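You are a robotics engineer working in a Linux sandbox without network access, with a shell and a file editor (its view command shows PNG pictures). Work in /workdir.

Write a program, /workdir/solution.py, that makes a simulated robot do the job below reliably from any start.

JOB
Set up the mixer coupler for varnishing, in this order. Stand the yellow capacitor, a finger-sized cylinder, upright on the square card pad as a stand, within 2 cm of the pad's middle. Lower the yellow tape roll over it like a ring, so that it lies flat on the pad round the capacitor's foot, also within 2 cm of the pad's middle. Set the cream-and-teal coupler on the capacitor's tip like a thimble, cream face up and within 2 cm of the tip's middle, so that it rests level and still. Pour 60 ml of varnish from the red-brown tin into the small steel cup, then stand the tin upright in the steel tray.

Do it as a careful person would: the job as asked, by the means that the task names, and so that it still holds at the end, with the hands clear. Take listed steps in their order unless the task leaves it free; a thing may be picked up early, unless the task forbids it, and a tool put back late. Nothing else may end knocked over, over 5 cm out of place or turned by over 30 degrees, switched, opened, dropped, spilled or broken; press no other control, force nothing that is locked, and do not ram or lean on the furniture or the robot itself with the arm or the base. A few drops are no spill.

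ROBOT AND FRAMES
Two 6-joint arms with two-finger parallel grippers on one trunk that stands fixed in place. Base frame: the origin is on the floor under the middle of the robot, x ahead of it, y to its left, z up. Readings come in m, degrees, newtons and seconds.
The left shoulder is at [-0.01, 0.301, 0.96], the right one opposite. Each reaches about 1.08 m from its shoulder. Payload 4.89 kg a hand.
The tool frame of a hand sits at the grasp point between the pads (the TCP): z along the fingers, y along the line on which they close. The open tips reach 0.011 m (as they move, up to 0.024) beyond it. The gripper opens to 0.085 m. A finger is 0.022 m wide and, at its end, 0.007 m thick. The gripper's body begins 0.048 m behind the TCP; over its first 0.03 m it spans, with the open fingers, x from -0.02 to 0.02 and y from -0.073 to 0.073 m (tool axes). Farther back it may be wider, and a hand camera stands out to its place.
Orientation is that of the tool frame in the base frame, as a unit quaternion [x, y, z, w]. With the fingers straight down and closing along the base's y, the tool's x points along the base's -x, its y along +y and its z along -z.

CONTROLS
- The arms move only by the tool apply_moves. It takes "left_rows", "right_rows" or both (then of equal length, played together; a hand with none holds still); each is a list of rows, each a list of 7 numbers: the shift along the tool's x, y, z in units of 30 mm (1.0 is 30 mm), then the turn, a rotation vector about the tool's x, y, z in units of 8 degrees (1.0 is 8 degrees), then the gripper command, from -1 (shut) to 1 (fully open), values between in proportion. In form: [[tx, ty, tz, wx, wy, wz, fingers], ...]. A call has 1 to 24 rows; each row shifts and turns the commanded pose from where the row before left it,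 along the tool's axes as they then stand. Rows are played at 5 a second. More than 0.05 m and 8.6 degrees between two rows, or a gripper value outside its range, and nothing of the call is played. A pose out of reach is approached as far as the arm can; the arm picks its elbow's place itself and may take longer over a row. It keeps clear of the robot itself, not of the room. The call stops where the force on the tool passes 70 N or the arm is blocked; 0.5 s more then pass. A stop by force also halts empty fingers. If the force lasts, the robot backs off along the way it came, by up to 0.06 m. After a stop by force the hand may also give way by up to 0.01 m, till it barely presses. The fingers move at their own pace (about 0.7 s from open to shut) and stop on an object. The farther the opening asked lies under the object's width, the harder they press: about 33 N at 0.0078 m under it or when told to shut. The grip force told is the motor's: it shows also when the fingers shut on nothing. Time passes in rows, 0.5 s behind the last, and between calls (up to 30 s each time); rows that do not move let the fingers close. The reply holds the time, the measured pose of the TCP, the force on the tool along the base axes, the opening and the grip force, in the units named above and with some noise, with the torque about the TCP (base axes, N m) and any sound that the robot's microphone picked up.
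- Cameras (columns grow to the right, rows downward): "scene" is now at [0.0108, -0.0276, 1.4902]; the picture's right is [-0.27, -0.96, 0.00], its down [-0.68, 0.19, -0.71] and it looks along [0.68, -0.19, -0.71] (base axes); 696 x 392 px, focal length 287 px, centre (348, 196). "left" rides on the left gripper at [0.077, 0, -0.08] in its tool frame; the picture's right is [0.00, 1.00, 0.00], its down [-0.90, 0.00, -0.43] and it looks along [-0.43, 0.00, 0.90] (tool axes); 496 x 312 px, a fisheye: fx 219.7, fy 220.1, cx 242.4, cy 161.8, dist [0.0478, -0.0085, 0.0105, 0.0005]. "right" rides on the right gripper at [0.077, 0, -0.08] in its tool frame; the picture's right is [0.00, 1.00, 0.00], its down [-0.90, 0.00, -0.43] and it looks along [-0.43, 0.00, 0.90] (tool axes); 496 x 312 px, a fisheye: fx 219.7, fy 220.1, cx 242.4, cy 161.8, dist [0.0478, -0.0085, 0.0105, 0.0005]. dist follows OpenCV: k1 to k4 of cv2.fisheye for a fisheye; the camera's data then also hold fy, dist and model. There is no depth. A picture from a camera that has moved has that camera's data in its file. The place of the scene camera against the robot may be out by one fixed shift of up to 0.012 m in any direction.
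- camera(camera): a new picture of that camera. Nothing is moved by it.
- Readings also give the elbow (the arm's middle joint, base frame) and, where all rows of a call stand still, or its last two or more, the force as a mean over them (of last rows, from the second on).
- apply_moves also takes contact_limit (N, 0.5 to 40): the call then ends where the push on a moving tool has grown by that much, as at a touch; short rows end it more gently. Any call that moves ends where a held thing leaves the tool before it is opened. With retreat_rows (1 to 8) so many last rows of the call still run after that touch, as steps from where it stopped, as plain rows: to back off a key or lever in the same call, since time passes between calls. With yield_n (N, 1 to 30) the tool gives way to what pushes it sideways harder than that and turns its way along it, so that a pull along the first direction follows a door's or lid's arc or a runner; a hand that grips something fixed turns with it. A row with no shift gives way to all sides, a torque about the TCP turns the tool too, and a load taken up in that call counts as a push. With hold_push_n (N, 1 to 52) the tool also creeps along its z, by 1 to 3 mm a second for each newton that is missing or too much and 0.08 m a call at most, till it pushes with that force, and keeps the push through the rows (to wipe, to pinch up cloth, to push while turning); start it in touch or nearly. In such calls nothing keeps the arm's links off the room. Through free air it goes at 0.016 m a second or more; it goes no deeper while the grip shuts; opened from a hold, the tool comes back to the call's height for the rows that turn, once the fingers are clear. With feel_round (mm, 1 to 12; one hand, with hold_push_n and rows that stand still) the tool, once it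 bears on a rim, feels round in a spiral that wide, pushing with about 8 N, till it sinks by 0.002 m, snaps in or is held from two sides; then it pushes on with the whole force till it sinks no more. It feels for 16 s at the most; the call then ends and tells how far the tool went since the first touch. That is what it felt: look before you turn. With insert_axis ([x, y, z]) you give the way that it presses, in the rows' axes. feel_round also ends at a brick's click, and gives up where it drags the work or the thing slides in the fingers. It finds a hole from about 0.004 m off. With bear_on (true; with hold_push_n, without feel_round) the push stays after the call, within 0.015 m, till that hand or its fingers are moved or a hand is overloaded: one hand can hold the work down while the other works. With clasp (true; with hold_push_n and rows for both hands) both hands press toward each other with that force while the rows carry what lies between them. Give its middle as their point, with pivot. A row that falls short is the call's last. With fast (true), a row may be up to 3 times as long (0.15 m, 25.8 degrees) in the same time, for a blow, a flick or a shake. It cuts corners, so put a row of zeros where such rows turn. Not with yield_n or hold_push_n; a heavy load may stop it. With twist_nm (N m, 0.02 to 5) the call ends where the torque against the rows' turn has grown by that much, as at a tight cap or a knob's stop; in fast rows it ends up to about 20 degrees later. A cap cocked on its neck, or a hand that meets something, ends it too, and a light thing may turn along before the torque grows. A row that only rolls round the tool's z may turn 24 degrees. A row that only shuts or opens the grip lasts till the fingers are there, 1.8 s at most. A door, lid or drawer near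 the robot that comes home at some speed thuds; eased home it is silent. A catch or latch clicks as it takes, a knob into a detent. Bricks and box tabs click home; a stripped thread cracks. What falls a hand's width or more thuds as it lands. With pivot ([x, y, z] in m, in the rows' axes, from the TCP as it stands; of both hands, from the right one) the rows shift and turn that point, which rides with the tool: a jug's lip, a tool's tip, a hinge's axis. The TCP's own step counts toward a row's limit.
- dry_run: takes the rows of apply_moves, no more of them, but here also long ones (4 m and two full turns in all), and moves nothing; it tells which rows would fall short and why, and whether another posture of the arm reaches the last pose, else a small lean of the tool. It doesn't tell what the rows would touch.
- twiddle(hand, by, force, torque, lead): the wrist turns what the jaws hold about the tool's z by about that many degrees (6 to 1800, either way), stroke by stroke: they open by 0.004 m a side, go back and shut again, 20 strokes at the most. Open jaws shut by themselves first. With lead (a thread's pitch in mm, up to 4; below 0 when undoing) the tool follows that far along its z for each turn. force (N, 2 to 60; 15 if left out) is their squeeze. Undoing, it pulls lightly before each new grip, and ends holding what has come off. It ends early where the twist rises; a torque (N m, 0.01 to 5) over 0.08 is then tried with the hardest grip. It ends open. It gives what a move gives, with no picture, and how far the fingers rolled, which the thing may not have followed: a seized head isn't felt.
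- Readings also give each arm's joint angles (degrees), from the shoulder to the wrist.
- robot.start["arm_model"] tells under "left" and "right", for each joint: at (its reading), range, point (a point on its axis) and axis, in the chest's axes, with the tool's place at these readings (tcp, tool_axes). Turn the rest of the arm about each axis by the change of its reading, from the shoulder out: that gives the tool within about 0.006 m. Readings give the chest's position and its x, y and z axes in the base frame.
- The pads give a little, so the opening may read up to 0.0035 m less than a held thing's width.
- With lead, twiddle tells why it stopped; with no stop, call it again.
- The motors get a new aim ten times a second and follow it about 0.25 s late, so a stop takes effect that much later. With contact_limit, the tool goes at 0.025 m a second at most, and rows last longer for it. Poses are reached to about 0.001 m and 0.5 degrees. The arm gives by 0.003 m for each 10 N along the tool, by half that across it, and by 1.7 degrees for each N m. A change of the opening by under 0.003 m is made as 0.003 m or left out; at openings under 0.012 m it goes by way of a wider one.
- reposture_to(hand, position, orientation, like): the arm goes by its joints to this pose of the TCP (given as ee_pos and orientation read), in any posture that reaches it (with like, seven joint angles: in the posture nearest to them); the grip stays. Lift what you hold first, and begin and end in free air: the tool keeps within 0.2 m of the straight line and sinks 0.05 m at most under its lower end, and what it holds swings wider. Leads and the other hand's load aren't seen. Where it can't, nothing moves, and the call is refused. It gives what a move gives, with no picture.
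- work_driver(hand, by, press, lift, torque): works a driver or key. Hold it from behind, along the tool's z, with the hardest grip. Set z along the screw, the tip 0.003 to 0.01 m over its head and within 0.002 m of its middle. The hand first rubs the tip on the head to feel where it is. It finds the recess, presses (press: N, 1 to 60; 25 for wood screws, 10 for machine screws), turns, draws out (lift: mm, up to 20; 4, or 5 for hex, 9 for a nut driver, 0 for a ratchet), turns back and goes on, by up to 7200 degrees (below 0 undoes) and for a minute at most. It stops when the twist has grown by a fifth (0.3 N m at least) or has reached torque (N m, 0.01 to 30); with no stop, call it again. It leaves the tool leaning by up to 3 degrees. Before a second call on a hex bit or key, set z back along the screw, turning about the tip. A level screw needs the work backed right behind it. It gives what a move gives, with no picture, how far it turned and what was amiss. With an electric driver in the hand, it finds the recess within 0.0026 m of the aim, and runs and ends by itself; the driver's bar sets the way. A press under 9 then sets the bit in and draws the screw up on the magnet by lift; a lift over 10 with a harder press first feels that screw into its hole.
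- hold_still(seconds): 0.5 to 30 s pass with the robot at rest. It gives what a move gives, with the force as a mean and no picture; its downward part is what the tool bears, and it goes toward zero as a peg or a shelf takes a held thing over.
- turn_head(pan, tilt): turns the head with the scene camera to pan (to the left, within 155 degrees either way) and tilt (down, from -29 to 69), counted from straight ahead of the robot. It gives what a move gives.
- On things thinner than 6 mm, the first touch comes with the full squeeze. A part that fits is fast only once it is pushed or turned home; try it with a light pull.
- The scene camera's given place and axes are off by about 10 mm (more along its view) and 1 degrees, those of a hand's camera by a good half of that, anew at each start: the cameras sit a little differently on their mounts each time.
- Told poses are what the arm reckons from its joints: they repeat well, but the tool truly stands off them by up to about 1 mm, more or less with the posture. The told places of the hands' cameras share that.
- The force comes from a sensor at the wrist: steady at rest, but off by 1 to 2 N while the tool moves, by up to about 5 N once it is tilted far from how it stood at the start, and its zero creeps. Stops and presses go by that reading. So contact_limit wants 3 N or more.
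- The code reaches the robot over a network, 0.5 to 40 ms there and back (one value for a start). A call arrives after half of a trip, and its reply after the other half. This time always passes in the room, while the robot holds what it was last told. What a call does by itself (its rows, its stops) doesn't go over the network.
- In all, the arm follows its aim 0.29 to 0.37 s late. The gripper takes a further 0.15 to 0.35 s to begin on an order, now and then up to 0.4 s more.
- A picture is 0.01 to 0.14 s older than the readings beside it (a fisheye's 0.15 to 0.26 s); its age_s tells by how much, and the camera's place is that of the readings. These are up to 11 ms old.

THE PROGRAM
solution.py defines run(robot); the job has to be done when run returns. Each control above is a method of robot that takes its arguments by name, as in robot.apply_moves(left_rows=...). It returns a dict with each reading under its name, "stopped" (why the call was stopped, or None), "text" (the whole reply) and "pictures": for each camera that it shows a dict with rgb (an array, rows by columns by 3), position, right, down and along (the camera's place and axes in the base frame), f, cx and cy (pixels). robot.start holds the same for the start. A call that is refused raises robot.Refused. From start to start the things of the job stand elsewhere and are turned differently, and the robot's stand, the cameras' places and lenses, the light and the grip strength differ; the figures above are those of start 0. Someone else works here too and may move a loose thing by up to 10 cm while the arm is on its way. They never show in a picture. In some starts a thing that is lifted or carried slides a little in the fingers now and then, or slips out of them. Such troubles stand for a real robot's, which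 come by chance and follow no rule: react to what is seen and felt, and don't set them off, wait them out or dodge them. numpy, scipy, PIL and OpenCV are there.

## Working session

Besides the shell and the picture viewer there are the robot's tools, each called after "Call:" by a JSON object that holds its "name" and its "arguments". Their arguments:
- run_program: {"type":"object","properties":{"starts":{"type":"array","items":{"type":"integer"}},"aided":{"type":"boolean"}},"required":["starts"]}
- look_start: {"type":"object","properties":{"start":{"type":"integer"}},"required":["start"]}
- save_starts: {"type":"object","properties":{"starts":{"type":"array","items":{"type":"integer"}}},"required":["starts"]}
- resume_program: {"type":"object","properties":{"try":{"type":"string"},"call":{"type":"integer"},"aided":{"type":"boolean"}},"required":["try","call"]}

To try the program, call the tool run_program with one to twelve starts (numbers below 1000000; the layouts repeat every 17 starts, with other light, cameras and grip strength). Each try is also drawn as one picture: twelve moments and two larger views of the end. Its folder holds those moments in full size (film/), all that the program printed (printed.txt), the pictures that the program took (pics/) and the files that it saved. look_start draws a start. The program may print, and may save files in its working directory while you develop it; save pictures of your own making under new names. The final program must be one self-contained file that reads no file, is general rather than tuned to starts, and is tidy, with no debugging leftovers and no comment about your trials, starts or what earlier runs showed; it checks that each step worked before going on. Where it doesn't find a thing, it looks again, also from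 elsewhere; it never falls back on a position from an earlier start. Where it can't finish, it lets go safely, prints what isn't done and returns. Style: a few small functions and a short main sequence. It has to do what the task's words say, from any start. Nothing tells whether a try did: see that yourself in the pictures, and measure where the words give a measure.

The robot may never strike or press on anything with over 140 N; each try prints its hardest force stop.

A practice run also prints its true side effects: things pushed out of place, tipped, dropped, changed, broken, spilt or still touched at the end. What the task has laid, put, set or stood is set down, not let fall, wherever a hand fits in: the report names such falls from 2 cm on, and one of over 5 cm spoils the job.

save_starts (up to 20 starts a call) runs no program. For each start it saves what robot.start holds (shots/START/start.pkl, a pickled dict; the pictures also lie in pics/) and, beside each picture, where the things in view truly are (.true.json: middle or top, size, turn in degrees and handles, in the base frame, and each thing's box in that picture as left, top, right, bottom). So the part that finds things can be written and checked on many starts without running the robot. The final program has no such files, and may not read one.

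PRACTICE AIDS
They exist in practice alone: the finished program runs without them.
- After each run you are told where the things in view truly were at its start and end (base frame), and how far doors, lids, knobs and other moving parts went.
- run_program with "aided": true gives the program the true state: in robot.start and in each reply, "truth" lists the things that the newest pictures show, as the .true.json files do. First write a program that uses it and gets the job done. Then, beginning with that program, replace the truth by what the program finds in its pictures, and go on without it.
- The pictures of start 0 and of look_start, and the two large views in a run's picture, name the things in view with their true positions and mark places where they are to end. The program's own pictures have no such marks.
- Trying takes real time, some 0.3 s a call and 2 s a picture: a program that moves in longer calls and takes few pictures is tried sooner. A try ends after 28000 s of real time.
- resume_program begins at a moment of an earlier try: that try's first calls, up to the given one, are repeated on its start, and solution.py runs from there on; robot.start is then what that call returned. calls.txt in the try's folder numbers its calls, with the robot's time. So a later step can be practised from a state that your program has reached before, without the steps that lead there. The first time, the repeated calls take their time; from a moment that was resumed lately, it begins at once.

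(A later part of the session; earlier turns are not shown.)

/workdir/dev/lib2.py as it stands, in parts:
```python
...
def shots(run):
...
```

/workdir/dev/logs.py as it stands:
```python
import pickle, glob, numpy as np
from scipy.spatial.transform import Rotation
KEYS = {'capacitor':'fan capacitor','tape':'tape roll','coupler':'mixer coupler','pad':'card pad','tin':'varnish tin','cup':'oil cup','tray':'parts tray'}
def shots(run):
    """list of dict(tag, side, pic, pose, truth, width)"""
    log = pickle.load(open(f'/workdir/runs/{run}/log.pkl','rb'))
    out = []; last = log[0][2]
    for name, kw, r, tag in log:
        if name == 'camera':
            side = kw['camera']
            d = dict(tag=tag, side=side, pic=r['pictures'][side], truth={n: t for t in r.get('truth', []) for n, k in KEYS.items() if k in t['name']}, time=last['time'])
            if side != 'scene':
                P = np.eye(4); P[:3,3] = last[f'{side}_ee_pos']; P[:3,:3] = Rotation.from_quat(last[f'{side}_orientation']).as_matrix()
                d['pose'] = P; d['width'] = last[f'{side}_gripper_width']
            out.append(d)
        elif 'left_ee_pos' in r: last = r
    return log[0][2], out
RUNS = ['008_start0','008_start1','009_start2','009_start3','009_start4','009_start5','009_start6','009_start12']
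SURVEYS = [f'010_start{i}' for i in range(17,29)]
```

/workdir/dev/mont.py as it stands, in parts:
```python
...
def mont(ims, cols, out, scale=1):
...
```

```bash
cd /workdir/dev && cat p3_arm.py p4_job.py
```

```text
# ---------------------------------------------------------------- moving

# Balls (x, y, z, radius) in the tool frame that cover the open gripper and its camera.
HAND = np.array([[0, side * y, z, radius] for side in (-1, 1) for y, z, radius in
                 [(0.046, 0.0, 0.012), (0.048, -0.02, 0.014), (0.055, -0.042, 0.02), (0.055, -0.066, 0.022)]]
                + [[0, 0, -0.09, 0.042], [0, 0, -0.14, 0.045], [0, 0, -0.19, 0.045], [0.077, 0, -0.09, 0.035]])


class Arm:
    """One arm with its gripper and camera."""

    def __init__(self, robot, side, reading):
        self.robot, self.side, self.reading = robot, side, reading
        self.aim, self.grip = self.pose, 1.0
        self.mount, self.calibrated = np.eye(4), False
        self.held = self.seat = self.source = None  # the thing's name, its pose in the tool frame, where it was gripped
        model = robot.start["arm_model"][side]
        points, across = np.array(model["point"]), np.array(model["axis"][1])
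        self.base = points[0] + robot.start["chest position"]
        self.offset = (points[5] - points[0]) @ across
        self.span = sum(norm(np.cross(points[b] - points[a], across)) for a, b in [(1, 3), (3, 4)])
        self.wrist = norm(np.cross(points[6] - points[5], model["axis"][6]))
        self.length = abs((model["tcp"] - points[5]) @ model["axis"][6])

    def read(self, name):
        return np.array(self.reading[f"{self.side}_{name}"])

    @property
    def pose(self):
        pose = shift(*self.read("ee_pos"))
        pose[:3, :3] = Rotation.from_quat(self.read("orientation")).as_matrix()
        return pose

    def posture(self, pose):
        """At a tool pose: reach to spare, the arm's bearing, the last joint (0..360), the wrist joints' places."""
        last = pose[:3, 3] - self.length * pose[:3, 2]
        out = last - self.base
        pan = np.arctan2(out[1], out[0]) - np.arcsin(np.clip(self.offset / norm(out[:2]), -1, 1))
        across = np.array([-np.sin(pan), np.cos(pan), 0])
        link = np.cross(pose[:3, 2], across)
        middle = last - self.wrist * link / norm(link)
        first = middle - self.offset * across
        roll = bearing(link @ pose[:3, :2]) % 360
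        return self.span - norm(first - self.base), np.degrees(pan), roll, np.array([last, middle, first])

    def heading(self, pose):
        """Bearing of the tool's x, counted so that it does not wrap within the last joint's range."""
        _, pan, roll, _ = self.posture(pose)
        return pan + roll + (bearing(pose[:3, 1]) + 270 - pan - roll) % 360 - 180

    def reaches(self, pose):
        spare, _, roll, _ = self.posture(pose)
        return spare > 0.008 and 12 < roll < 348

    def balls(self, pose, load):
        """Balls (x, y, z, radius) that cover hand, load and wrist at a pose."""
        hand = np.array([*HAND, *load])
        hand[:, :3] = apply(pose, hand[:, :3])
        return np.vstack([hand, np.column_stack([self.posture(pose)[3], [0.06] * 3])])

    def between(self, start, end):
        """The way between two poses as a function of 0..1; it bends inward where the reach runs out."""
        first, last = self.heading(start), self.heading(end)
        rest = turn(z=-first) @ start
        change = rotvec(inv(rest) @ turn(z=-last) @ end)

        def way(part):
            pose = turn(z=first + part * (last - first)) @ rest @ turn(*part * change)
            pose[:3, 3] = start[:3, 3] + part * (end[:3, 3] - start[:3, 3])
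            for _ in range(3 if part < 1 else 0):
                spare, pan, _, _ = self.posture(pose)
                pose[:3, 3] -= max(0.0, 0.004 - spare) * turn(z=pan)[:3, 0]
            return pose
        return way

    def play(self, poses, **limits):
        """Run through the poses, one a row. Returns why the arm stopped early, or None."""
        for first in range(0, len(poses), 24):
            part = [self.aim, *poses[first:first + 24]]
            steps = [inv(a) @ b for a, b in zip(part, part[1:])]
            rows = [[*(step[:3, 3] / 0.03).tolist(), *(rotvec(step) / 8).tolist(), self.grip] for step in steps]
            self.reading, self.aim = self.robot.apply_moves(**{f"{self.side}_rows": rows}, **limits), part[-1]
            miss = inv(self.aim) @ self.pose
            if self.reading["stopped"] or norm(miss[:3, 3]) > 0.005 or norm(rotvec(miss)) > 2:
                self.aim = self.pose
                return self.reading["stopped"] or "the arm fell short"
        return None

    def follow(self, way, step=0.045, twist=8.0):
        """Go along way(0..1) in calls that start and end softly, by at most step and twist a row."""
        marks = [way(part) for part in np.linspace(0, 1, 25)]
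        moves = [inv(a) @ b for a, b in zip(marks, marks[1:])]
        rows = 12 * np.pi * max(max(norm(move[:3, 3]) / step, norm(rotvec(move)) / twist) for move in moves)
        calls = int(rows // 24) + 1
        eased = (1 - np.cos(np.linspace(0, np.pi, int(rows / calls) + 2)[1:])) / 2
        for call in range(calls):
            why = self.play([way((call + part) / calls) for part in eased])
            if why:
                raise Trouble(f"the {self.side} arm was stopped: {why}")

    def go(self, pose, **pace):
        self.follow(self.between(self.aim, pose), **pace)

    def rise(self):
        if self.aim[2, 3] < CARRY - 0.005:
            self.go(shift(z=CARRY - self.aim[2, 3]) @ self.aim, step=0.03)

    def feel(self, place, step=0.005):
        """Shift the tool to a place, but stop at a touch. Returns how much of the way was left."""
        way = place - self.pose[:3, 3]
        parts = np.linspace(0, 1, int(norm(way) / step) + 2)[1:]
        touched = self.play([shift(*part * way) @ self.aim for part in parts], contact_limit=4)
        if self.held and self.empty:
            raise Trouble(f"the {self.held} slipped out")
        return norm(place - self.pose[:3, 3]) if touched else 0.0

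    def jaws(self, width):
        """Drive the jaws to an opening. Returns the opening at which they stop."""
        self.grip = 2 * width / OPEN - 1
        self.play([self.aim])
        return float(self.read("gripper_width"))

    @property
    def empty(self):
        return self.read("gripper_width") < 1.4 * KINDS[self.held].half[0]

    def wait(self, seconds):
        self.reading = self.robot.hold_still(seconds=seconds)

    def look(self):
        """Take a picture, and note how far a held thing has slid."""
        view = View(self.robot.camera(camera=self.side)["pictures"][self.side], self.mount)
        if self.held:
            starts = [shift(z=-sag) @ self.pose @ self.seat for sag in (0, 0.004, 0.008)]
            pose, share = refine(view, self.held, starts, (0.003, 0.001, 0.003, 0, 0, 0), (0.003, 0.0015, 0))
            if share > 0.5:
                self.seat = inv(self.pose) @ pose
        return view

    def masked(self, view):
        """The view with the fingers and what they hold left out."""
        opening = self.read("gripper_width")
        tip = 0.024 - 0.15 * opening
        finger = [(opening / 2, tip), (opening / 2 + 0.009, tip), (0.4 * opening, -0.06), (0.05 + 0.3 * opening, -0.06)]
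        for side in (-1, 1):
            view.hide(apply(self.pose, [[x, side * y, z] for x in (-0.014, 0.014) for y, z in finger]))
        if self.held:
            kind = KINDS[self.held]
            view.hide(apply(self.pose @ self.seat, drum(kind.half[0] + 0.003, 0, kind.height)))
        return view


# ---------------------------------------------------------------- routes
# A route lists poses of a thing, counted from its target's foot in a frame whose x points the way the hand comes.

def route(stops, end=np.eye(4)):
    return [shift(-back, 0, up) @ end for back, up in stops]


def lip_over_cup(tilt, skew):
    """The tin at a tilt, its lip just over the cup and the rest clear of the rim; skew turns the hand round the tin."""
    cos, sin = np.cos(np.radians(tilt)), np.sin(np.radians(max(tilt, 1)))
    height = KINDS["cup"].height + min((0.009 + 0.02 * cos) / sin, 0.014 + KINDS["tin"].height * cos)
    return shift(-0.012, 0, height) @ turn(y=tilt) @ shift(-0.042, 0, -KINDS["tin"].height) @ turn(z=skew)


def pour_route(skew):
    """The stops on the way to the cup, and the tilts that follow."""
    return (route([(0.15, 0.05), (0.07, 0.05), (0, 0.03), (0, 0)], lip_over_cup(0, skew)),
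            [lip_over_cup(tilt, skew) for tilt in (25, 45, 60, 72)])


def pick_route(name):
    """Down round the thing; the tin's rim is wider than the jaws open, so they come at its wall from behind."""
    if name == "tin":
        return route([(0.08, 0.11), (0.032, 0.07), (0.032, 0), (0, 0)])
    return route([(0.04, 0.12), (0, 0.07), (0, 0.035), (0, 0)])


def seat_in_hand(name, lean):
    """The pose that a well gripped thing has in the tool frame."""
    height, depth = KINDS[name].hold
    return shift(z=depth) @ inv(leaning(lean)) @ shift(z=-height)


GOALS = {  # thing: what it goes on, and the route there
    "capacitor": ("pad", route([(0.09, 0.1), (0.04, 0.085), (0, 0.02), (0, 0)], shift(z=0.003))),
    "tape": ("capacitor", route([(0.09, 0.11), (0.04, 0.085), (0, 0.066), (0, 0)])),
    "coupler": ("capacitor", route([(0.09, 0.06), (0.04, 0.035), (0, 0.018), (0, 0)], shift(z=0.052))),
    "tin": ("tray", route([(0.19, 0.105), (0.08, 0.105), (0, 0.105), (0, 0.05), (0, 0)], shift(z=0.003))),
}


# ---------------------------------------------------------------- the bench

class Bench:
    """Where the things are, and how a hand can get to them."""

    def __init__(self):
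        self.places = {}

    def foot(self, name):
        return self.places[name][:3, 3]

    def others(self, name, near=None):
        """(kind, pose) of the things that stand in the way: not this one, nor those stacked at a place."""
        return [(KINDS[other], pose) for other, pose in self.places.items()
                if other not in (name, "pad") and (near is None or norm((pose[:3, 3] - near)[:2]) > 0.02)]

    def lose(self, name):
        del self.places[name]
        raise Trouble(f"the {name} is not where it was")

    def sight(self, view, name):
        """Take a thing's place anew from a view. Returns how far it has moved: inf if it is gone, nan if hidden."""
        kind, old = KINDS[name], self.places[name]
        corners = kind.parts(old)[0][0]
        if view.shows(view.outline(corners) @ corners) < 0.45:
            return np.nan
        pose, share = refine(view, name, [old])
        if share < 0.8:
            found, sureness = locate([view], name, old[:3, 3], (0.12, 0.12), self.others(name, old[:3, 3]))
            if sureness > share:
                pose, share = found, sureness
        if share < 0.45:
            return np.inf
        self.places[name] = pose
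        return norm((pose - old)[:3, 3])

    def sits(self, name):
        """Whether the thing has been seen at its goal."""
        base, stops = GOALS[name]
        if name not in self.places or base not in self.places:
            return False
        off = self.foot(name) - self.foot(base) - stops[-1][:3, 3]
        return norm(off[:2]) < (0.03 if name == "tin" else 0.012) and abs(off[2]) < 0.001

    def tool(self, target, azimuth, stop, seat):
        return shift(*self.foot(target)) @ turn(z=azimuth) @ stop @ inv(seat)

    def cost(self, arm, poses, obstacles, load=()):
        """How awkward it is for an arm to take the poses: for closeness to things, to the clutter and to its limits."""
        if not all(arm.reaches(pose) for pose in poses):
            return np.inf
        balls = np.vstack([arm.balls(pose, load) for pose in poses])
        gap = 1.0
        for kind, place in obstacles:
            middles = apply(inv(place), balls[:, :3])
            away = np.hypot(np.maximum(kind.outside(middles), 0), np.maximum(middles[:, 2] - kind.height, 0))
            gap = min(gap, (away - balls[:, 3]).min())
        spare = min(arm.posture(pose)[0] for pose in poses)
        depth = (balls[:, 0] + balls[:, 3])[balls[:, 2] - balls[:, 3] < TABLE + 0.17].max(initial=0)
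        swing = abs(arm.heading(poses[0]) - arm.heading(arm.aim))
        return 300 * max(0, 0.025 - gap) + 30 * max(0, 0.05 - spare) + 20 * max(0, depth - 0.93) + swing / 360

    def plan(self, arm, name, target, stops, seat):
        """The best side from which to take a route: (cost, azimuth)."""
        kind, azimuths, load = KINDS[name], np.arange(0, 360, 10), []
        if name != target:
            load = [[*apply(seat, kind.height / 2 * UP), np.hypot(kind.half[0], kind.height / 2)]]
        elif name == "coupler":
            azimuths = bearing(self.places[name][:3, 0]) + np.arange(0, 360, 45)
        obstacles = self.others(name, self.foot(target))
        return min((self.cost(arm, [self.tool(target, azimuth, stop, seat) for stop in stops], obstacles, load), azimuth)
                   for azimuth in azimuths)

    def plan_pour(self, arm, seat):
        """The best way round to hold the tin for pouring: (cost, skew)."""
        return min((self.plan(arm, "tin", "cup", sum(pour_route(skew), []), seat)[0] + abs(skew) / 30, skew)
                   for skew in (0, -25, 25, -50, 50))


# ---------------------------------------------------------------- the job

class Job:
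    def __init__(self, robot):
        self.arms = [Arm(robot, side, robot.start) for side in ("left", "right")]
        self.bench = Bench()
        self.keep, self.poured = None, False  # the millilitres that are to stay in the tin; whether the rest is out

    def park(self, arm):
        pose = shift(0.48, 0.55 * np.sign(arm.base[1]), 1.1) @ turn(z=180) @ leaning(0)
        if norm((pose - arm.aim)[:3, 3]) > 0.02:
            arm.rise()
            arm.go(pose)

    def use(self, arm):
        self.park(self.arms[arm is self.arms[0]])
        arm.rise()

    def survey(self):
        """Sweep the bench with both hands' cameras till the place of every thing is known."""
        views = []
        for height, roll, least in ((1.08, 180, 0.5), (1.02, 150, 0.42), (1.12, 210, 0.38)):
            if len(self.bench.places) == len(KINDS):
                return
            self.put_back()
            for arm in self.arms:
                self.use(arm)
                for x, y in ((0.62, 0), (0.73, 0.15), (0.64, 0.3), (0.74, 0.45), (0.62, 0.6)):
                    pose = shift(x, y * np.sign(arm.base[1]), height) @ turn(z=roll) @ leaning(0)
                    if arm.reaches(pose):
                        arm.go(pose)
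                        views.append(arm.masked(arm.look()))
            for name in [name for name in KINDS if name not in self.bench.places]:
                pose, sureness = locate(views, name, (0.78, 0, TABLE), (0.26, 0.75), self.bench.others(name))
                if sureness > least:
                    self.bench.places[name] = pose
        if len(self.bench.places) < len(KINDS):
            raise Trouble("not found: " + ", ".join(KINDS.keys() - self.bench.places.keys()))

    def calibrate(self, arm, name):
        """Look at a thing from several sides to learn how the hand's camera really sits."""
        views, poses = [], []
        for least, roll, x, y, away in ((0, 180, 0, 0, 0.17), (0, 290, 0, 0, 0.17), (0, 290, 0, 0, 0.08),
                                        (0, 180, -0.05, 0.05, 0.08), (30, 180, 0, 0, 0.12), (0, 180, 0.03, -0.04, 0.08),
                                        (0, 70, 0, 0, 0.08), (0, 70, -0.04, 0, 0.14), (30, 70, 0, 0, 0.13)):
            top = self.bench.foot(name) + KINDS[name].height * UP
            for lean in range(least, 50, 15):
                pose = shift(*top) @ turn(z=bearing(top - arm.base)) @ leaning(lean) @ turn(z=-roll) @ shift(x, y, -away)
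                pose[2, 3] = max(pose[2, 3], TABLE + 0.13)
                if arm.reaches(pose):
                    arm.go(pose)
                    view = arm.masked(arm.look())
                    moved = self.bench.sight(view, name)
                    if 0.03 < moved < np.inf:
                        raise Trouble(f"the {name} has been moved")
                    if moved < np.inf:
                        views.append(view)
                        poses.append(self.bench.places[name])
                    break
        if len(views) < 5:
            self.bench.lose(name)
        mount, pose, share = true_mount(views, name, poses)
        if share < 0.6:
            raise Trouble(f"the views of the {name} disagree")
        arm.mount, arm.calibrated, self.bench.places[name] = mount, True, pose

    def close_in(self, arm, name, target, stops, beyond=()):
        """Take a route, looking at its target at each stop; where that has moved, back out and start again."""
        for attempt in range(4):
            cost, azimuth = self.bench.plan(arm, name, target, [*stops, *beyond], arm.seat)
            if cost == np.inf:
                self.put_back()
                raise Trouble(f"the {target} is out of the {arm.side} arm's reach")
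            arm.rise()
            arm.go(self.bench.tool(target, azimuth, stops[0], arm.seat), step=0.03, twist=6)
            moved = self.bench.sight(arm.masked(arm.look()), target)
            if not moved < np.inf:
                self.bench.lose(target)
            passed = []
            while not moved > 0.01 and len(passed) < len(stops) - 1:
                passed.append(arm.aim)
                touched = arm.feel(self.bench.tool(target, azimuth, stops[len(passed)], arm.seat)[:3, 3]) > 0.003
                moved = self.bench.sight(arm.masked(arm.look()), target)
                moved = np.inf if touched else np.nan if moved == np.inf and attempt > 1 else moved
            if not moved > 0.01:
                return azimuth
            for pose in passed[::-1]:
                arm.go(pose, step=0.02)
        raise Trouble(f"the {arm.side} hand did not get to the {target}")

    def take(self, name):
        """Have a thing in the hand that is best placed for all that is still to be done with it."""
        for arm in self.arms:
            if arm.held == name:
                return arm
        self.put_back()
        choices = []
        for arm in self.arms:
            for lean in (45,) if name == "tin" else (25, 40):
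                seat = seat_in_hand(name, lean)
                cost = self.bench.plan(arm, name, *GOALS[name], seat)[0]
                if name == "tin" and not self.poured:
                    cost = min(cost, 20) + self.bench.plan_pour(arm, seat)[0]
                cost += self.bench.plan(arm, name, name, pick_route(name), seat)[0]
                choices.append((cost + lean / 30 + (not arm.calibrated), arm, lean))
        cost, arm, lean = min(choices, key=lambda choice: choice[0])
        if cost == np.inf:
            raise Trouble(f"neither arm can take the {name} where it is needed")
        self.use(arm)
        if not arm.calibrated:
            self.calibrate(arm, name)
        self.pick(arm, name, lean)
        return arm

    def pick(self, arm, name, lean):
        arm.seat = seat_in_hand(name, lean)
        self.close_in(arm, name, name, pick_route(name))
        width = arm.jaws(0)
        if abs(width - 2 * KINDS[name].half[0]) > 0.006:
            self.release(arm, name)
            raise Trouble(f"the jaws missed the {name}")
        if name == "tin":
            self.find_flats(arm)
        arm.held, arm.source = name, arm.aim
        arm.rise()

    def find_flats(self, arm):
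        """The tin's wall has twelve flats and sits fast only on these: grip it where it is narrowest."""
        def width(angle):
            arm.jaws(OPEN)
            arm.go(tin @ turn(z=angle) @ inv(arm.seat), twist=4)
            return arm.jaws(0)

        tin, angles = arm.aim @ arm.seat, np.array([0, -10, 10])
        widths = np.array([arm.read("gripper_width"), *map(width, angles[1:])])
        width(np.angle(-widths @ np.exp(12j * np.radians(angles)), deg=True) / 12)

    def release(self, arm, name):
        """Open the jaws and leave the thing by the way that they came."""
        arm.jaws(OPEN)
        arm.held, thing = None, arm.aim @ arm.seat
        for stop in pick_route(name)[-2::-1]:
            arm.go(thing @ stop @ inv(arm.seat), step=0.015)

    def put_back(self):
        """Set a held thing down where it was taken from."""
        for arm in self.arms:
            if arm.held:
                arm.rise()
                arm.go(shift(z=CARRY - arm.source[2, 3]) @ arm.source, step=0.03, twist=6)
                arm.feel(arm.source[:3, 3] - 0.005 * UP)
                self.release(arm, arm.held)

    def put(self, name):
        """Set a thing down on its goal by touch, and see that it stays there."""
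        arm = self.take(name)
        base, stops = GOALS[name]
        azimuth = self.close_in(arm, name, base, stops[:-1], stops[-1:])
        if base in GOALS and not self.bench.sits(base):
            raise Trouble(f"the {base} has left its place")
        goal = self.bench.tool(base, azimuth, stops[-1], arm.seat)[:3, 3]
        arm.feel(np.append(goal[:2], arm.pose[2, 3]))
        if not 0 < arm.feel(goal - 0.008 * UP, step=0.004) < 0.018:
            raise Trouble(f"the {name} did not come to rest at the right height")
        self.release(arm, name)
        self.bench.places[name] = shift(*self.bench.foot(base)) @ turn(z=azimuth) @ stops[-1]
        self.check(arm, name)

    def check(self, arm, name):
        view = arm.masked(arm.look())
        if name == "tin":
            inside = view.pixels(apply(self.bench.places[name], ring(0.02, 0.03)))
            there = sample(view.colours["yellow"], inside[None]).mean() > 0.5
        else:
            there = self.bench.sight(view, name) < np.inf
        if not there:
            self.bench.lose(name)
        if name != "coupler":
            self.bench.sight(view, GOALS[name][0])
        if not self.bench.sits(name):
            raise Trouble(f"the {name} is off its place")

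    def pour(self):
        """Tilt the tin over the cup bit by bit, gauging what is left in it, till the dose is out."""
        def tilt_to(goal):
            for angle in np.linspace(tilt, goal, int(abs(goal - tilt) / 8) + 2)[1:]:
                arm.go(cup @ lip_over_cup(angle, skew) @ inv(arm.seat), step=0.01, twist=1.5 if goal > tilt else 4)
            return goal

        arm = self.take("tin")
        skew = self.bench.plan_pour(arm, arm.seat)[1]
        azimuth = self.close_in(arm, "tin", "cup", *pour_route(skew))
        cup, tilt, step = shift(*self.bench.foot("cup")) @ turn(z=azimuth), 0, 32
        try:
            while not self.poured:
                if tilt + step > 80:
                    raise Trouble("the tin gives no more")
                tilt = tilt_to(tilt + step)
                arm.wait(2)
                left, room = self.measure(arm, cup)
                if self.keep is None and room - left < 20:
                    self.keep = left - DOSE
                wanted = left + 12 if self.keep is None else max(left - 15, self.keep)
                step = np.clip((room - wanted) / 5, 0.3, 3)
                self.poured = self.keep is not None and left < self.keep + 1.5
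        finally:
            tilt_to(0)

    def measure(self, arm, cup):
        """The millilitres in the tilted tin and those that it could hold, while the cup still stands under it."""
        for _ in range(3):
            view = arm.look()
            left, room, share = gauge(view, arm.pose @ arm.seat)
            moved = self.bench.sight(arm.masked(view), "cup")
            if norm(self.bench.foot("cup") - cup[:3, 3]) > 0.01:
                break
            if share > 0.4 and moved < np.inf:
                return left, room
        raise Trouble("the varnish or the cup is not seen as expected")

    def recover(self):
        """After a trouble: note a thing that has slipped out, and get the hands up."""
        for arm in self.arms:
            arm.wait(1)
            if arm.held and arm.empty:
                del self.bench.places[arm.held]
                arm.held = None
                arm.jaws(OPEN)
            arm.rise()

    def open_steps(self):
        stack = [name for name in ("capacitor", "tape", "coupler") if not self.bench.sits(name)]
        return stack + ["varnish"] * (not self.poured) + ["tin"] * (not self.bench.sits("tin"))

    def finish(self):
        self.put_back()
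        for arm in self.arms:
            self.park(arm)


def run(robot):
    job = Job(robot)
    for attempt in range(10):
        try:
            if attempt:
                job.recover()
            job.survey()
            for step in job.open_steps():
                job.pour() if step == "varnish" else job.put(step)
            break
        except (Trouble, robot.Refused) as trouble:
            print("Trouble:", trouble)
    job.finish()
    print("Not done: " + ", ".join(job.open_steps()) if job.open_steps() else "Done.")
```

```bash
cd /workdir/dev && cat rec.py lib2.py t_tin.py; ls; ls ../runs
```

```text
# ---- development wrapper: records every call and reply, and compares with the truth where it is given
import pickle as _pickle, traceback as _tb, sys as _sys, contextlib as _ctx
_job_run = run
_KEYS = {'capacitor':'fan capacitor','tape':'tape roll','coupler':'mixer coupler','pad':'card pad','tin':'varnish tin','cup':'oil cup','tray':'parts tray'}
_S = dict(truth={}, time=0, job=None)
def _tag():
    f, names = _sys._getframe(2), []
    while f:
        if isinstance(f.f_locals.get('self'), Job):
            _S['job'] = f.f_locals['self']
            names.append(f.f_code.co_name + ''.join(':'+f.f_locals[k] for k in ('target','name') if isinstance(f.f_locals.get(k), str))[:22])
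        f = f.f_back
    return '<'.join(names[:2])
class _Rec:
    def __init__(s, robot):
        s.robot, s.start, s.Refused, s.log = robot, robot.start, robot.Refused, [('start', {}, robot.start, '')]
    def __getattr__(s, name):
        def call(**kw):
            r = getattr(s.robot, name)(**kw); tag = _tag(); _S['tag'] = tag
            if _S['job']:
                r['dev'] = dict(places={k: v.copy() for k, v in _S['job'].bench.places.items()}, arms={a.side: (a.mount, a.held, a.seat) for a in _S['job'].arms})
            s.log.append((name, kw, r, tag)); _S['time'] = r.get('time', _S['time']); _S['n'] = len(s.log)-1
            for t in r.get('truth', []):
                for n, k in _KEYS.items():
                    if k in t['name']:
                        o = _S['truth'].get(n); _S['truth'][n] = t
                        if o and norm(np.subtract(o['centre'], t['centre'])) > .004 and n not in [a.held for a in _S['job'].arms] and 'check' not in tag:
                            _p('** MOVED', n, np.round(np.subtract(t['centre'], o['centre'])*1000), 'tilt', t['tilt'])
            if r.get('stopped') and 'contact_limit' not in kw or 'left the tool' in str(r.get('stopped')): _p('** STOP', r['stopped'])
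            return r
        return call
def _p(*a): print(f"{_S.get('n',0):3d} {_S['time']:5.0f}", *a)
def _err(name, pose):
    t = _S['truth'].get(name)
    if not t: return ''
    return 'err %s tilt %d' % (np.round((apply(pose, KINDS[name].height/2*UP) - t['centre'])*1000).astype(int).tolist(), t['tilt'])
def _wrap(owner, name, show):
    f = owner[name] if isinstance(owner, dict) else getattr(owner, name)
    def g(*a, **k):
        r = f(*a, **k); show(r, *a); return r
    owner.__setitem__(name, g) if isinstance(owner, dict) else setattr(owner, name, g)
def _refined(r, view, name, starts, *rest):
    who = _sys._getframe(2).f_code.co_name
    if who == 'sight': _S['share'] = r[1]
    if who == 'look': _S['hand'] = f'hand {r[1]:.2f} {_err(name, r[0])}'
_wrap(globals(), 'refine', _refined)
_wrap(globals(), 'locate', lambda r, views, name, *a: (len(views) > 1 or r[1] > _S['share']) and _p('locate', name, len(views), round(r[1],2), _err(name, r[0])))
_wrap(globals(), 'true_mount', lambda r, views, name, *a: _p('mount', len(views), np.round(r[0][:3,3]*1000,1), np.round(rotvec(r[0]),1), round(r[2],2), _err(name, r[1])))
_wrap(globals(), 'gauge', lambda r, view, tin: _p('gauge %.1f room %.1f share %.2f tilt %.1f keep %s' % (*r, tilt_of(tin), _S['job'].keep)))
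_wrap(Bench, 'sight', lambda r, b, view, name: _p('sight', _S['tag'][:30], name, 'moved %.1f share %.2f' % (r*1000, _S.pop('share', 0)), _err(name, b.places[name]), _S.pop('hand', '')))
_wrap(Bench, 'plan', lambda r, b, arm, name, target, *a: _sys._getframe(2).f_code.co_name == 'close_in' and _p('plan', arm.side, name, target, np.round(r, 1)))
_wrap(Arm, 'feel', lambda r, *a: r and _p('touch, left %.1f' % (r*1000)))
_wrap(Arm, 'jaws', lambda r, arm, w: w == 0 and _p('width %.1f' % (r*1000)))
def run(robot):
    rec = _Rec(robot)
    try:
        with open('out.txt', 'w') as f, _ctx.redirect_stdout(f):
            _job_run(rec)
    except Exception:
        _tb.print_exc(file=_sys.stdout)
    finally:
        _pickle.dump(rec.log, open('log.pkl', 'wb'))
        print(''.join(l for l in open('out.txt') if l[:1] in 'TDN' or '**' in l), end='')
import sys, pickle, os, time, glob
src = ''.join(open('/workdir/dev/'+f).read() for f in ('p1_head.py','p2_see.py','p3_arm.py','p4_job.py'))
src = src.replace("    return scaled * slack, float(np.mean(trust", "    fit.last = marks, misses(scaled), trust\n    return scaled * slack, float(np.mean(trust")
exec(src, globals())
from logs import KEYS
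from mont import mont
def tpose(name, t): return shift(*t['centre']) @ shift(z=-KINDS[name].height/2) @ turn(z=t['yaw']+{'coupler':22.5,'pad':29.5}.get(name,0))
class Shot: pass
def shots(run):
    log = pickle.load(open(f'/workdir/runs/{run}/log.pkl','rb')); out = {}; last = log[0][2]; truth = {}
    for i,(name, kw, r, tag) in enumerate(log):
        truth = {**truth, **{n: t for t in r.get('truth', []) for n, k in KEYS.items() if k in t['name']}}
        if name == 'camera':
            s = Shot(); s.i, s.tag, s.side, s.truth, s.run = i, tag, kw['camera'], truth, run; s.pic = r['pictures'][s.side]; s.places = r['dev']['places']
            s.arm = Arm.__new__(Arm); s.arm.side, s.arm.reading = s.side, last; s.arm.mount, s.arm.held, s.arm.seat = r['dev']['arms'][s.side]
            out[i] = s
        elif 'left_ee_pos' in r: last = r
    return out
def bare(s): return View(s.pic, s.arm.mount)
def view(s): return s.arm.masked(bare(s))
def draw(v, K=1, half=None, centre=None):
    marks, miss, trust = fit.last
    im = cv2.resize(v.picture['rgb'], None, fx=K, fy=K, interpolation=cv2.INTER_CUBIC)
    k = 0; allp = []
    for vv, part, P, N, F, C in marks:
        for n, f in zip(N, F):
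            if vv is v:
                q = f + n*miss[k]/max(n@n,1e-6); allp.append(q)
                cv2.circle(im, tuple(np.int32((q+.5)*K)), 1, (0,0,255), -1)
                cv2.circle(im, tuple(np.int32((f+.5)*K)), 1, (0,255,0) if trust[k]>.5 and abs(miss[k])<1 else (255,0,0), -1)
            k += 1
    if half is None: return im
    c = np.int32((np.mean(allp,0) if centre is None else np.array(centre))*K)
    im = cv2.copyMakeBorder(im, half*K, half*K, half*K, half*K, cv2.BORDER_CONSTANT)
    c = np.clip(c, 0, [496*K, 312*K])
    return im[c[1]:c[1]+2*half*K, c[0]:c[0]+2*half*K].copy()
from lib2 import *
from dataclasses import replace
for RF, tone in ((.0387,'glint'),):
  KINDS['open'] = replace(KINDS['tin'], edges=KINDS['tin'].edges+[(ring(RF, FLOOR), tone)])
  for run in ['012_start3','012_start4','012_start6','011_start0']:
    S = shots(run); seat = None; o=[]; t0=time.time()
    for i,s in S.items():
        if s.arm.held != 'tin': seat = None; continue
        if seat is None: seat = seat_in_hand('tin',45); o.append('/')
        v = bare(s); P = s.arm.pose
        starts = [shift(z=-sag) @ P @ turn(y=a) @ seat for sag in (0,.005) for a in (0,-4,4)]
        q, sh = refine(v, 'open', starts, (.003,.001,.003,1,3,0), (.003,.0015,0))
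        seat = inv(P) @ q; t = s.truth['tin']; r = rotvec(inv(seat_in_hand('tin',45)) @ seat)
        g = '(%.0f/%.0f)' % gauge(v, q)[:2] if tilt_of(q) > 24 else ''
        o.append(f"{t['tilt']:.0f}:{tilt_of(q)-t['tilt']:+.1f} [{r[0]:.0f},{r[1]:.0f}] {sh:.2f}{g}")
    print(run, RF, ' | '.join(o[:34]), round((time.time()-t0)/len(o),2)); print()
aided1.py
base.py
build.sh
cam.py
colours.py
e1.py
e2.py
e3.py
e4.py
e5.py
e6.py
lib.py
lib2.py
logs.py
mont.py
mounts.pkl
old_p2_see.py
p1_head.py
p2_see.py
p3_arm.py
p4_job.py
rec.py
t_c2.py
t_cal.py
t_cand.py
t_col.py
t_cup.py
t_false.py
t_fit.py
t_gauge.py
t_hand.py
t_loc.py
t_locate.py
t_mask.py
t_plan.py
t_pool.py
t_pool2.py
t_pool3.py
t_pool4.py
t_pool5.py
t_search.py
t_shape.py
t_shape2.py
t_shape3.py
t_shape4.py
t_tin.py
t_track.py
t_track2.py
t_v.py
002_start0
003_start0
004_start14
005_start14
006_start14
007_start0
007_start1
008_start0
008_start1
009_start12
009_start2
009_start3
009_start4
009_start5
009_start6
010_start17
010_start18
010_start19
010_start20
010_start21
010_start22
010_start23
010_start24
010_start25
010_start26
010_start27
010_start28
011_start0
011_start1
012_start1
012_start2
012_start3
012_start4
012_start5
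012_start6
```

```bash
cd /workdir/dev && cat t_locate.py lib.py logs.py mont.py; cat ../runs/012_start3/out.txt | tail -70
```

```text
from lib import *
import time, sys
from multiprocessing import Pool
def one(run):
    st,S = shots(run)
    S = [s for s in S if s['tag']=='survey']
    V = [view(s) for s in S]
    T = {}
    for s in S: T.update(s['truth'])
    line = run[4:].ljust(8); t0=time.time(); taken=[]
    for n in KINDS:
        p, sc = locate(V, n, (.78,0,TABLE), (.26,.75), taken)
        t = tpose(n,T[n]); dy = (rotvec(inv(t)@p)[2]+45)%90-45
        q, sc2 = locate(V, n, (.78,0,TABLE), (.26,.75), taken+[(Kind(tuple(h+.01 for h in KINDS[n].half),0,0,0,0),t)])
        taken.append((KINDS[n], p))
        line += f" | {n[:3]} {1000*norm((p-t)[:2,3]):3.0f} {sc:.2f}/{sc2:.2f}" + (f' {dy:3.0f}' if n in ('pad','tray') else '')
    return line + f' {time.time()-t0:.0f}s'
cv2.setNumThreads(1)
with Pool(2) as p:
    for l in p.imap(one, RUNS+SURVEYS): print(l, flush=True)
import sys, pickle, os, time
src = ''.join(open('/workdir/dev/'+f).read() for f in ('p1_head.py','p2_see.py'))
src = src.replace("    return scaled * slack, float(np.mean(trust", "    fit.last = marks, misses(scaled), trust\n    return scaled * slack, float(np.mean(trust")
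exec(src, globals())
from logs import *
from mont import mont
def tpose(name, t):
    return shift(*t['centre']) @ shift(z=-KINDS[name].height/2) @ turn(z=t['yaw']+{'coupler':22.5,'pad':29.5}.get(name,0))
def view(s, mount=None, fingers=True):
    v = View(s['pic'], np.eye(4) if mount is None else mount)
    opening = s['width']; tip = 0.024 - 0.15 * opening
    finger = [(opening / 2, tip), (opening / 2 + 0.009, tip), (0.4 * opening, -0.06), (0.05 + 0.3 * opening, -0.06)]
    for side in (-1, 1) if fingers else ():
        v.hide(apply(s['pose'], [[x, side * y, z] for x in (-0.014, 0.014) for y, z in finger]))
    return v
def draw(v, K=3, half=70, centre=None):
    marks, miss, trust = fit.last
    im = cv2.resize(v.picture['rgb'], None, fx=K, fy=K, interpolation=cv2.INTER_CUBIC)
    k = 0; allp = []
    for vv, part, P, N, F, C in marks:
        for n, f in zip(N, F):
            if vv is v:
                q = f + n*miss[k]; allp.append(q)
                cv2.circle(im, tuple(np.int32((q+.5)*K)), 1, (0,0,255), -1)
                cv2.circle(im, tuple(np.int32((f+.5)*K)), 1, (0,255,0) if trust[k]>.5 and abs(miss[k])<1 else (255,0,0), -1)
            k += 1
    c = np.int32((np.mean(allp,0) if centre is None else np.array(centre))*K)
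    im = cv2.copyMakeBorder(im, half*K, half*K, half*K, half*K, cv2.BORDER_CONSTANT)
    c = np.clip(c, 0, [496*K, 312*K])
    return im[c[1]:c[1]+2*half*K, c[0]:c[0]+2*half*K].copy()
MOUNTS = pickle.load(open('/workdir/dev/mounts.pkl','rb'))
def cview(run, s, **k): return view(s, MOUNTS[run, s['side']], **k)
def tagged(S, tag): return [s for s in S if s['tag']==tag]
def nominal(s, held):
    lean = 45 if held=='tin' else np.degrees(np.arccos(-s['pose'][2,2]))
    return shift(z=KINDS[held].hold[1]) @ inv(leaning(lean)) @ shift(z=-KINDS[held].hold[0])
import pickle, glob, numpy as np
from scipy.spatial.transform import Rotation
KEYS = {'capacitor':'fan capacitor','tape':'tape roll','coupler':'mixer coupler','pad':'card pad','tin':'varnish tin','cup':'oil cup','tray':'parts tray'}
def shots(run):
    """list of dict(tag, side, pic, pose, truth, width)"""
    log = pickle.load(open(f'/workdir/runs/{run}/log.pkl','rb'))
    out = []; last = log[0][2]
    for name, kw, r, tag in log:
        if name == 'camera':
            side = kw['camera']
            d = dict(tag=tag, side=side, pic=r['pictures'][side], truth={n: t for t in r.get('truth', []) for n, k in KEYS.items() if k in t['name']}, time=last['time'])
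            if side != 'scene':
                P = np.eye(4); P[:3,3] = last[f'{side}_ee_pos']; P[:3,:3] = Rotation.from_quat(last[f'{side}_orientation']).as_matrix()
                d['pose'] = P; d['width'] = last[f'{side}_gripper_width']
            out.append(d)
        elif 'left_ee_pos' in r: last = r
    return log[0][2], out
RUNS = ['008_start0','008_start1','009_start2','009_start3','009_start4','009_start5','009_start6','009_start12']
SURVEYS = [f'010_start{i}' for i in range(17,29)]
import sys, numpy as np
from PIL import Image
def mont(ims, cols, out, scale=1):
    ims=[np.array(i) for i in ims]
    h=max(i.shape[0] for i in ims); w=max(i.shape[1] for i in ims)
    rows=(len(ims)+cols-1)//cols
    M=np.zeros((rows*h,cols*w,3),np.uint8)
    for k,i in enumerate(ims):
        if i.ndim==2: i=np.dstack([i]*3)
        M[k//cols*h:k//cols*h+i.shape[0],k%cols*w:k%cols*w+i.shape[1]]=i[...,:3]
    im=Image.fromarray(M)
    if scale!=1: im=im.resize((int(im.width*scale),int(im.height*scale)),Image.LANCZOS)
    im.save(out)
147   238 plan left tin cup [ 0. 50.]
149   240 sight close_in:cup:tin<pour cup moved 4.5 share 0.61 err [0, -3, -1] tilt 0 hand 0.85 err [-1, -2, 2] tilt 4
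151   244 sight close_in:cup:tin<pour cup moved 4.3 share 0.84 err [2, 1, -1] tilt 0 hand 0.83 err [-1, -3, 2] tilt 4
153   248 sight close_in:cup:tin<pour cup moved nan share 0.00 err [2, 1, -1] tilt 0 hand 0.88 err [-1, -3, 2] tilt 7
155   249 sight close_in:cup:tin<pour cup moved nan share 0.00 err [2, 1, -1] tilt 0 hand 0.88 err [-2, -4, 1] tilt 7
162   262 gauge 133.9 room 218.5 share 0.61 tilt 31.8 keep None
162   262 sight measure<pour cup moved 2.0 share 0.80 err [1, -1, -1] tilt 0 hand 0.90 err [-1, -3, 3] tilt 25
165   266 gauge 131.1 room 203.6 share 0.65 tilt 34.8 keep None
165   266 sight measure<pour cup moved 0.2 share 0.79 err [1, -1, -1] tilt 0 hand 0.92 err [-1, -3, 3] tilt 28
168   270 gauge 137.6 room 211.4 share 0.63 tilt 37.8 keep None
168   270 sight measure<pour cup moved 2.3 share 0.60 err [1, -1, -1] tilt 0 hand 0.85 err [-2, -4, 4] tilt 27
171   274 gauge 135.5 room 197.8 share 0.65 tilt 41.1 keep None
171   274 sight measure<pour cup moved 0.7 share 0.73 err [1, -2, -1] tilt 0 hand 0.84 err [-3, -4, 3] tilt 31
174   279 gauge 108.6 room 145.8 share 0.43 tilt 44.2 keep None
174   279 sight measure<pour cup moved 0.2 share 0.69 err [1, -1, -1] tilt 0 hand 0.81 err [-2, -4, 3] tilt 34
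177   283 gauge 130.6 room 166.0 share 0.63 tilt 47.0 keep None
177   283 locate cup 1 0.74 err [1, -1, -1] tilt 0
177   283 sight measure<pour cup moved 0.1 share 0.55 err [1, -1, -1] tilt 0 hand 0.81 err [-2, -4, 3] tilt 37
180   287 gauge 134.6 room 142.9 share 0.58 tilt 50.1 keep None
180   287 sight measure<pour cup moved 3.1 share 0.62 err [-1, -3, -1] tilt 0 hand 0.85 err [-2, -4, 3] tilt 40
183   291 gauge 122.2 room 121.2 share 0.55 tilt 52.7 keep 74.6344653309263
183   291 sight measure<pour cup moved 0.9 share 0.55 err [-1, -2, -1] tilt 0 hand 0.88 err [-1, -4, 4] tilt 42
186   295 gauge 110.3 room 72.2 share 0.55 tilt 55.9 keep 74.6344653309263
186   295 sight measure<pour cup moved 2.4 share 0.54 err [1, -1, -1] tilt 0 hand 0.75 err [-2, -4, 3] tilt 45
189   298 gauge 106.5 room 73.1 share 0.47 tilt 55.9 keep 74.6344653309263
189   298 sight measure<pour cup moved 0.3 share 0.59 err [1, -1, -1] tilt 0 hand 0.72 err [-2, -4, 4] tilt 45
192   302 gauge 117.8 room 110.1 share 0.58 tilt 56.3 keep 74.6344653309263
192   302 sight measure<pour cup moved 0.2 share 0.64 err [1, -1, -1] tilt 0 hand 0.84 err [-2, -4, 3] tilt 46
195   306 gauge 107.7 room 66.7 share 0.51 tilt 58.0 keep 74.6344653309263
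195   306 sight measure<pour cup moved 0.4 share 0.46 err [1, -1, -1] tilt 0 hand 0.76 err [-2, -4, 4] tilt 47
198   309 gauge 102.0 room 65.3 share 0.53 tilt 58.0 keep 74.6344653309263
198   309 sight measure<pour cup moved 0.3 share 0.53 err [1, -1, -1] tilt 0 hand 0.83 err [-2, -4, 3] tilt 47
201   313 gauge 106.9 room 102.0 share 0.56 tilt 58.6 keep 74.6344653309263
201   313 sight measure<pour cup moved 0.5 share 0.51 err [1, -1, -1] tilt 0 hand 0.85 err [-1, -4, 3] tilt 48
204   317 gauge 84.9 room 62.4 share 0.49 tilt 60.3 keep 74.6344653309263
204   317 sight measure<pour cup moved 0.6 share 0.53 err [1, -2, -1] tilt 0 hand 0.75 err [-2, -4, 4] tilt 50
207   320 gauge 95.6 room 92.0 share 0.56 tilt 60.9 keep 74.6344653309263
207   320 sight measure<pour cup moved 0.7 share 0.52 err [1, -2, -1] tilt 0 hand 0.79 err [-2, -4, 4] tilt 50
210   324 gauge 79.8 room 47.0 share 0.47 tilt 63.1 keep 74.6344653309263
210   324 sight measure<pour cup moved 1.5 share 0.52 err [0, -1, -1] tilt 0 hand 0.77 err [-2, -4, 4] tilt 53
213   328 gauge 80.7 room 44.9 share 0.45 tilt 63.1 keep 74.6344653309263
213   328 sight measure<pour cup moved 0.0 share 0.52 err [0, -1, -1] tilt 0 hand 0.76 err [-2, -4, 4] tilt 53
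216   331 gauge 79.7 room 46.5 share 0.46 tilt 63.8 keep 74.6344653309263
216   331 sight measure<pour cup moved 0.4 share 0.57 err [0, -1, -1] tilt 0 hand 0.74 err [-2, -4, 4] tilt 53
219   335 gauge 80.0 room 45.5 share 0.45 tilt 63.8 keep 74.6344653309263
219   335 sight measure<pour cup moved 0.1 share 0.62 err [1, -1, -1] tilt 0 hand 0.70 err [-2, -4, 4] tilt 53
222   338 gauge 75.8 room 41.1 share 0.52 tilt 64.1 keep 74.6344653309263
222   338 sight measure<pour cup moved 0.4 share 0.56 err [0, -1, -1] tilt 0 hand 0.69 err [-2, -3, 3] tilt 54
231   349 plan left tin tray [ 0. 50.]
234   353 sight close_in:tray:tin<put:tin tray moved inf share 0.39 err [-5, -2, 0] tilt 0 hand 0.75 err [-2, -5, 1] tilt 10
Trouble: the tray is not where it was
238   363 touch, left 23.4
264   400 locate tray 10 0.58 err [-1, -1, 0] tilt 0
265   403 plan left tin tin [1.0e-01 2.3e+02]
267   408 sight close_in:tin:tin<pick:tin tin moved 3.8 share 1.00 err [0, -1, 0] tilt 0 
269   411 sight close_in:tin:tin<pick:tin tin moved 0.6 share 1.00 err [0, 0, 0] tilt 0 
271   415 sight close_in:tin:tin<pick:tin tin moved 1.0 share 0.46 err [0, 1, 0] tilt 0 
273   417 sight close_in:tin:tin<pick:tin tin moved 1.2 share 0.85 err [0, 0, 0] tilt 0 
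274   419 width 81.1
277   423 width 83.5
280   429 width 82.1
283   433 width 79.9
284   435 plan left tin tray [2.e-01 3.e+02]
287   442 sight close_in:tray:tin<put:tin tray moved 2.7 share 0.56 err [2, -1, 0] tilt 0 hand 0.90 err [-1, 0, 2] tilt 1
289   447 sight close_in:tray:tin<put:tin tray moved 2.8 share 0.76 err [0, -4, 0] tilt 0 hand 0.91 err [-1, 1, 2] tilt 1
291   451 sight close_in:tray:tin<put:tin tray moved nan share 0.00 err [0, -4, 0] tilt 0 hand 0.96 err [-1, 0, 2] tilt 1
293   454 sight close_in:tray:tin<put:tin tray moved nan share 0.00 err [0, -4, 0] tilt 0 hand 0.95 err [-1, 0, 2] tilt 1
295   459 touch, left 10.8
300   466 sight check:tin<put:tin tray moved 3.3 share 0.51 err [-2, -1, 0] tilt 0 
Done.
```

```bash
cd /workdir/dev && cat > t_v.py <<'E'
from lib2 import *
S = shots('012_start3')
ims=[S[i].pic['rgb'] for i in (149,155,162,171,183,198,222,234,287)]
mont(ims,3,'/tmp/m.png',1)
E
python t_v.py; python t_tin.py
```

```text
012_start3 0.0387 / | 4:-1.6 [-0,-2] 0.52 | 4:-0.0 [-4,-2] 0.56 | 7:-1.2 [-4,-4] 0.60 | 7:-1.1 [-4,-5] 0.60 | 25:+2.1 [-1,-5] 0.47(134/219) | 28:+2.5 [1,-4] 0.46(131/204) | 27:+1.6 [0,-9] 0.45(138/211) | 31:-0.4 [-0,-11] 0.43(136/198) | 34:+0.8 [-0,-9] 0.43(132/179) | 37:-1.8 [-0,-12] 0.46(131/167) | 40:-1.0 [-0,-11] 0.45(135/148) | 42:-0.1 [-0,-11] 0.50(125/133) | 45:-0.1 [-0,-11] 0.50(124/119) | 45:-0.2 [-0,-11] 0.50(121/121) | 46:-0.9 [0,-11] 0.52(118/117) | 47:-0.1 [0,-11] 0.49(111/110) | 47:-0.1 [0,-11] 0.50(109/109) | 48:-0.4 [0,-11] 0.50(107/105) | 50:-0.8 [0,-11] 0.52(102/98) | 50:-0.1 [0,-11] 0.49(96/95) | 53:-0.7 [0,-11] 0.48(90/85) | 53:-1.0 [0,-11] 0.46(90/86) | 53:-0.5 [0,-11] 0.47(87/84) | 53:-0.3 [0,-11] 0.48(87/83) | 54:-1.3 [0,-11] 0.47(84/82) | 10:+1.5 [1,-12] 0.45 | / | 1:+2.5 [-1,4] 0.55 | 1:-0.5 [-1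,0] 0.58 | 1:+2.0 [-3,1] 0.56 | 1:+2.8 [-4,0] 0.54 0.17

012_start4 0.0387 / | 0:+0.9 [0,1] 0.59 | 0:+0.1 [0,-0] 0.54 | 0:+4.6 [2,-4] 0.57 | 0:+4.5 [0,-5] 0.57 | 32:+1.3 [0,1] 0.43(137/183) | 35:+1.4 [0,2] 0.45(139/174) | 38:-0.1 [0,-0] 0.46(140/160) | 41:-0.9 [-0,-1] 0.48(140/142) | 44:-0.5 [-0,-1] 0.54(128/127) | 47:-0.8 [0,-1] 0.55(114/113) | 50:-1.0 [0,-1] 0.57(101/99) | 52:-0.5 [0,-1] 0.56(88/88) | 54:-1.1 [0,-1] 0.57(82/82) | 54:-0.7 [0,-1] 0.58(82/82) | 54:-0.3 [0,-1] 0.60(79/79) | 6:-1.1 [0,-5] 0.48 | / | 0:+1.1 [-0,-1] 0.60 | / | 0:+0.7 [-0,-1] 0.56 | / | 1:+3.2 [-2,3] 0.55 | 0:+3.7 [-2,3] 0.55 | 1:+2.5 [-3,-2] 0.54 | 1:+0.5 [-1,0] 0.55 0.14

012_start6 0.0387 / | 0:+1.1 [-1,1] 0.58 | 0:+1.4 [-1,1] 0.56 | 0:+4.6 [1,-5] 0.57 | 0:+4.6 [1,-5] 0.54 | 32:+1.0 [-0,1] 0.46(122/190) | 35:-0.3 [-0,-0] 0.47(121/175) | 38:-0.4 [-0,-0] 0.50(121/160) | 41:-0.5 [0,-0] 0.54(120/144) | 43:-0.1 [0,-0] 0.55(121/131) | 46:-0.1 [0,-0] 0.56(114/115) | 49:-0.2 [0,-0] 0.56(100/100) | 52:-0.4 [0,-1] 0.56(89/88) | 55:-0.4 [0,-0] 0.56(77/76) | 58:-0.5 [-0,-0] 0.59(64/66) | 59:-0.3 [0,-0] 0.56(62/62) | 0:+0.9 [1,0] 0.57 | 0:+0.9 [1,1] 0.57 | 0:+0.8 [1,1] 0.57 | 0:+2.8 [-2,-1] 0.57 0.15

011_start0 0.0387 / | 0:+2.6 [1,3] 0.52 | 0:+3.7 [-2,3] 0.54 | 0:+4.3 [-2,4] 0.53 | 0:+1.5 [-1,-1] 0.52 | 32:+0.6 [-2,0] 0.45(146/188) | 35:+0.2 [-2,0] 0.45(147/177) | 38:+0.2 [-2,-0] 0.44(148/157) | 41:-0.4 [-1,-0] 0.48(145/143) | 44:-0.5 [-0,-0] 0.51(133/128) | 46:-0.4 [1,-0] 0.49(122/119) | 48:-0.2 [1,-0] 0.52(111/108) | 50:+0.3 [1,-0] 0.51(99/96) | 52:+0.1 [1,0] 0.50(91/89) | 52:-0.1 [1,-1] 0.54(88/88) | 0:+4.0 [-2,3] 0.60 | 3:-0.5 [-3,-0] 0.44 | 3:+0.4 [-3,-2] 0.57 | 3:+3.4 [-3,-6] 0.49 0.15
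```

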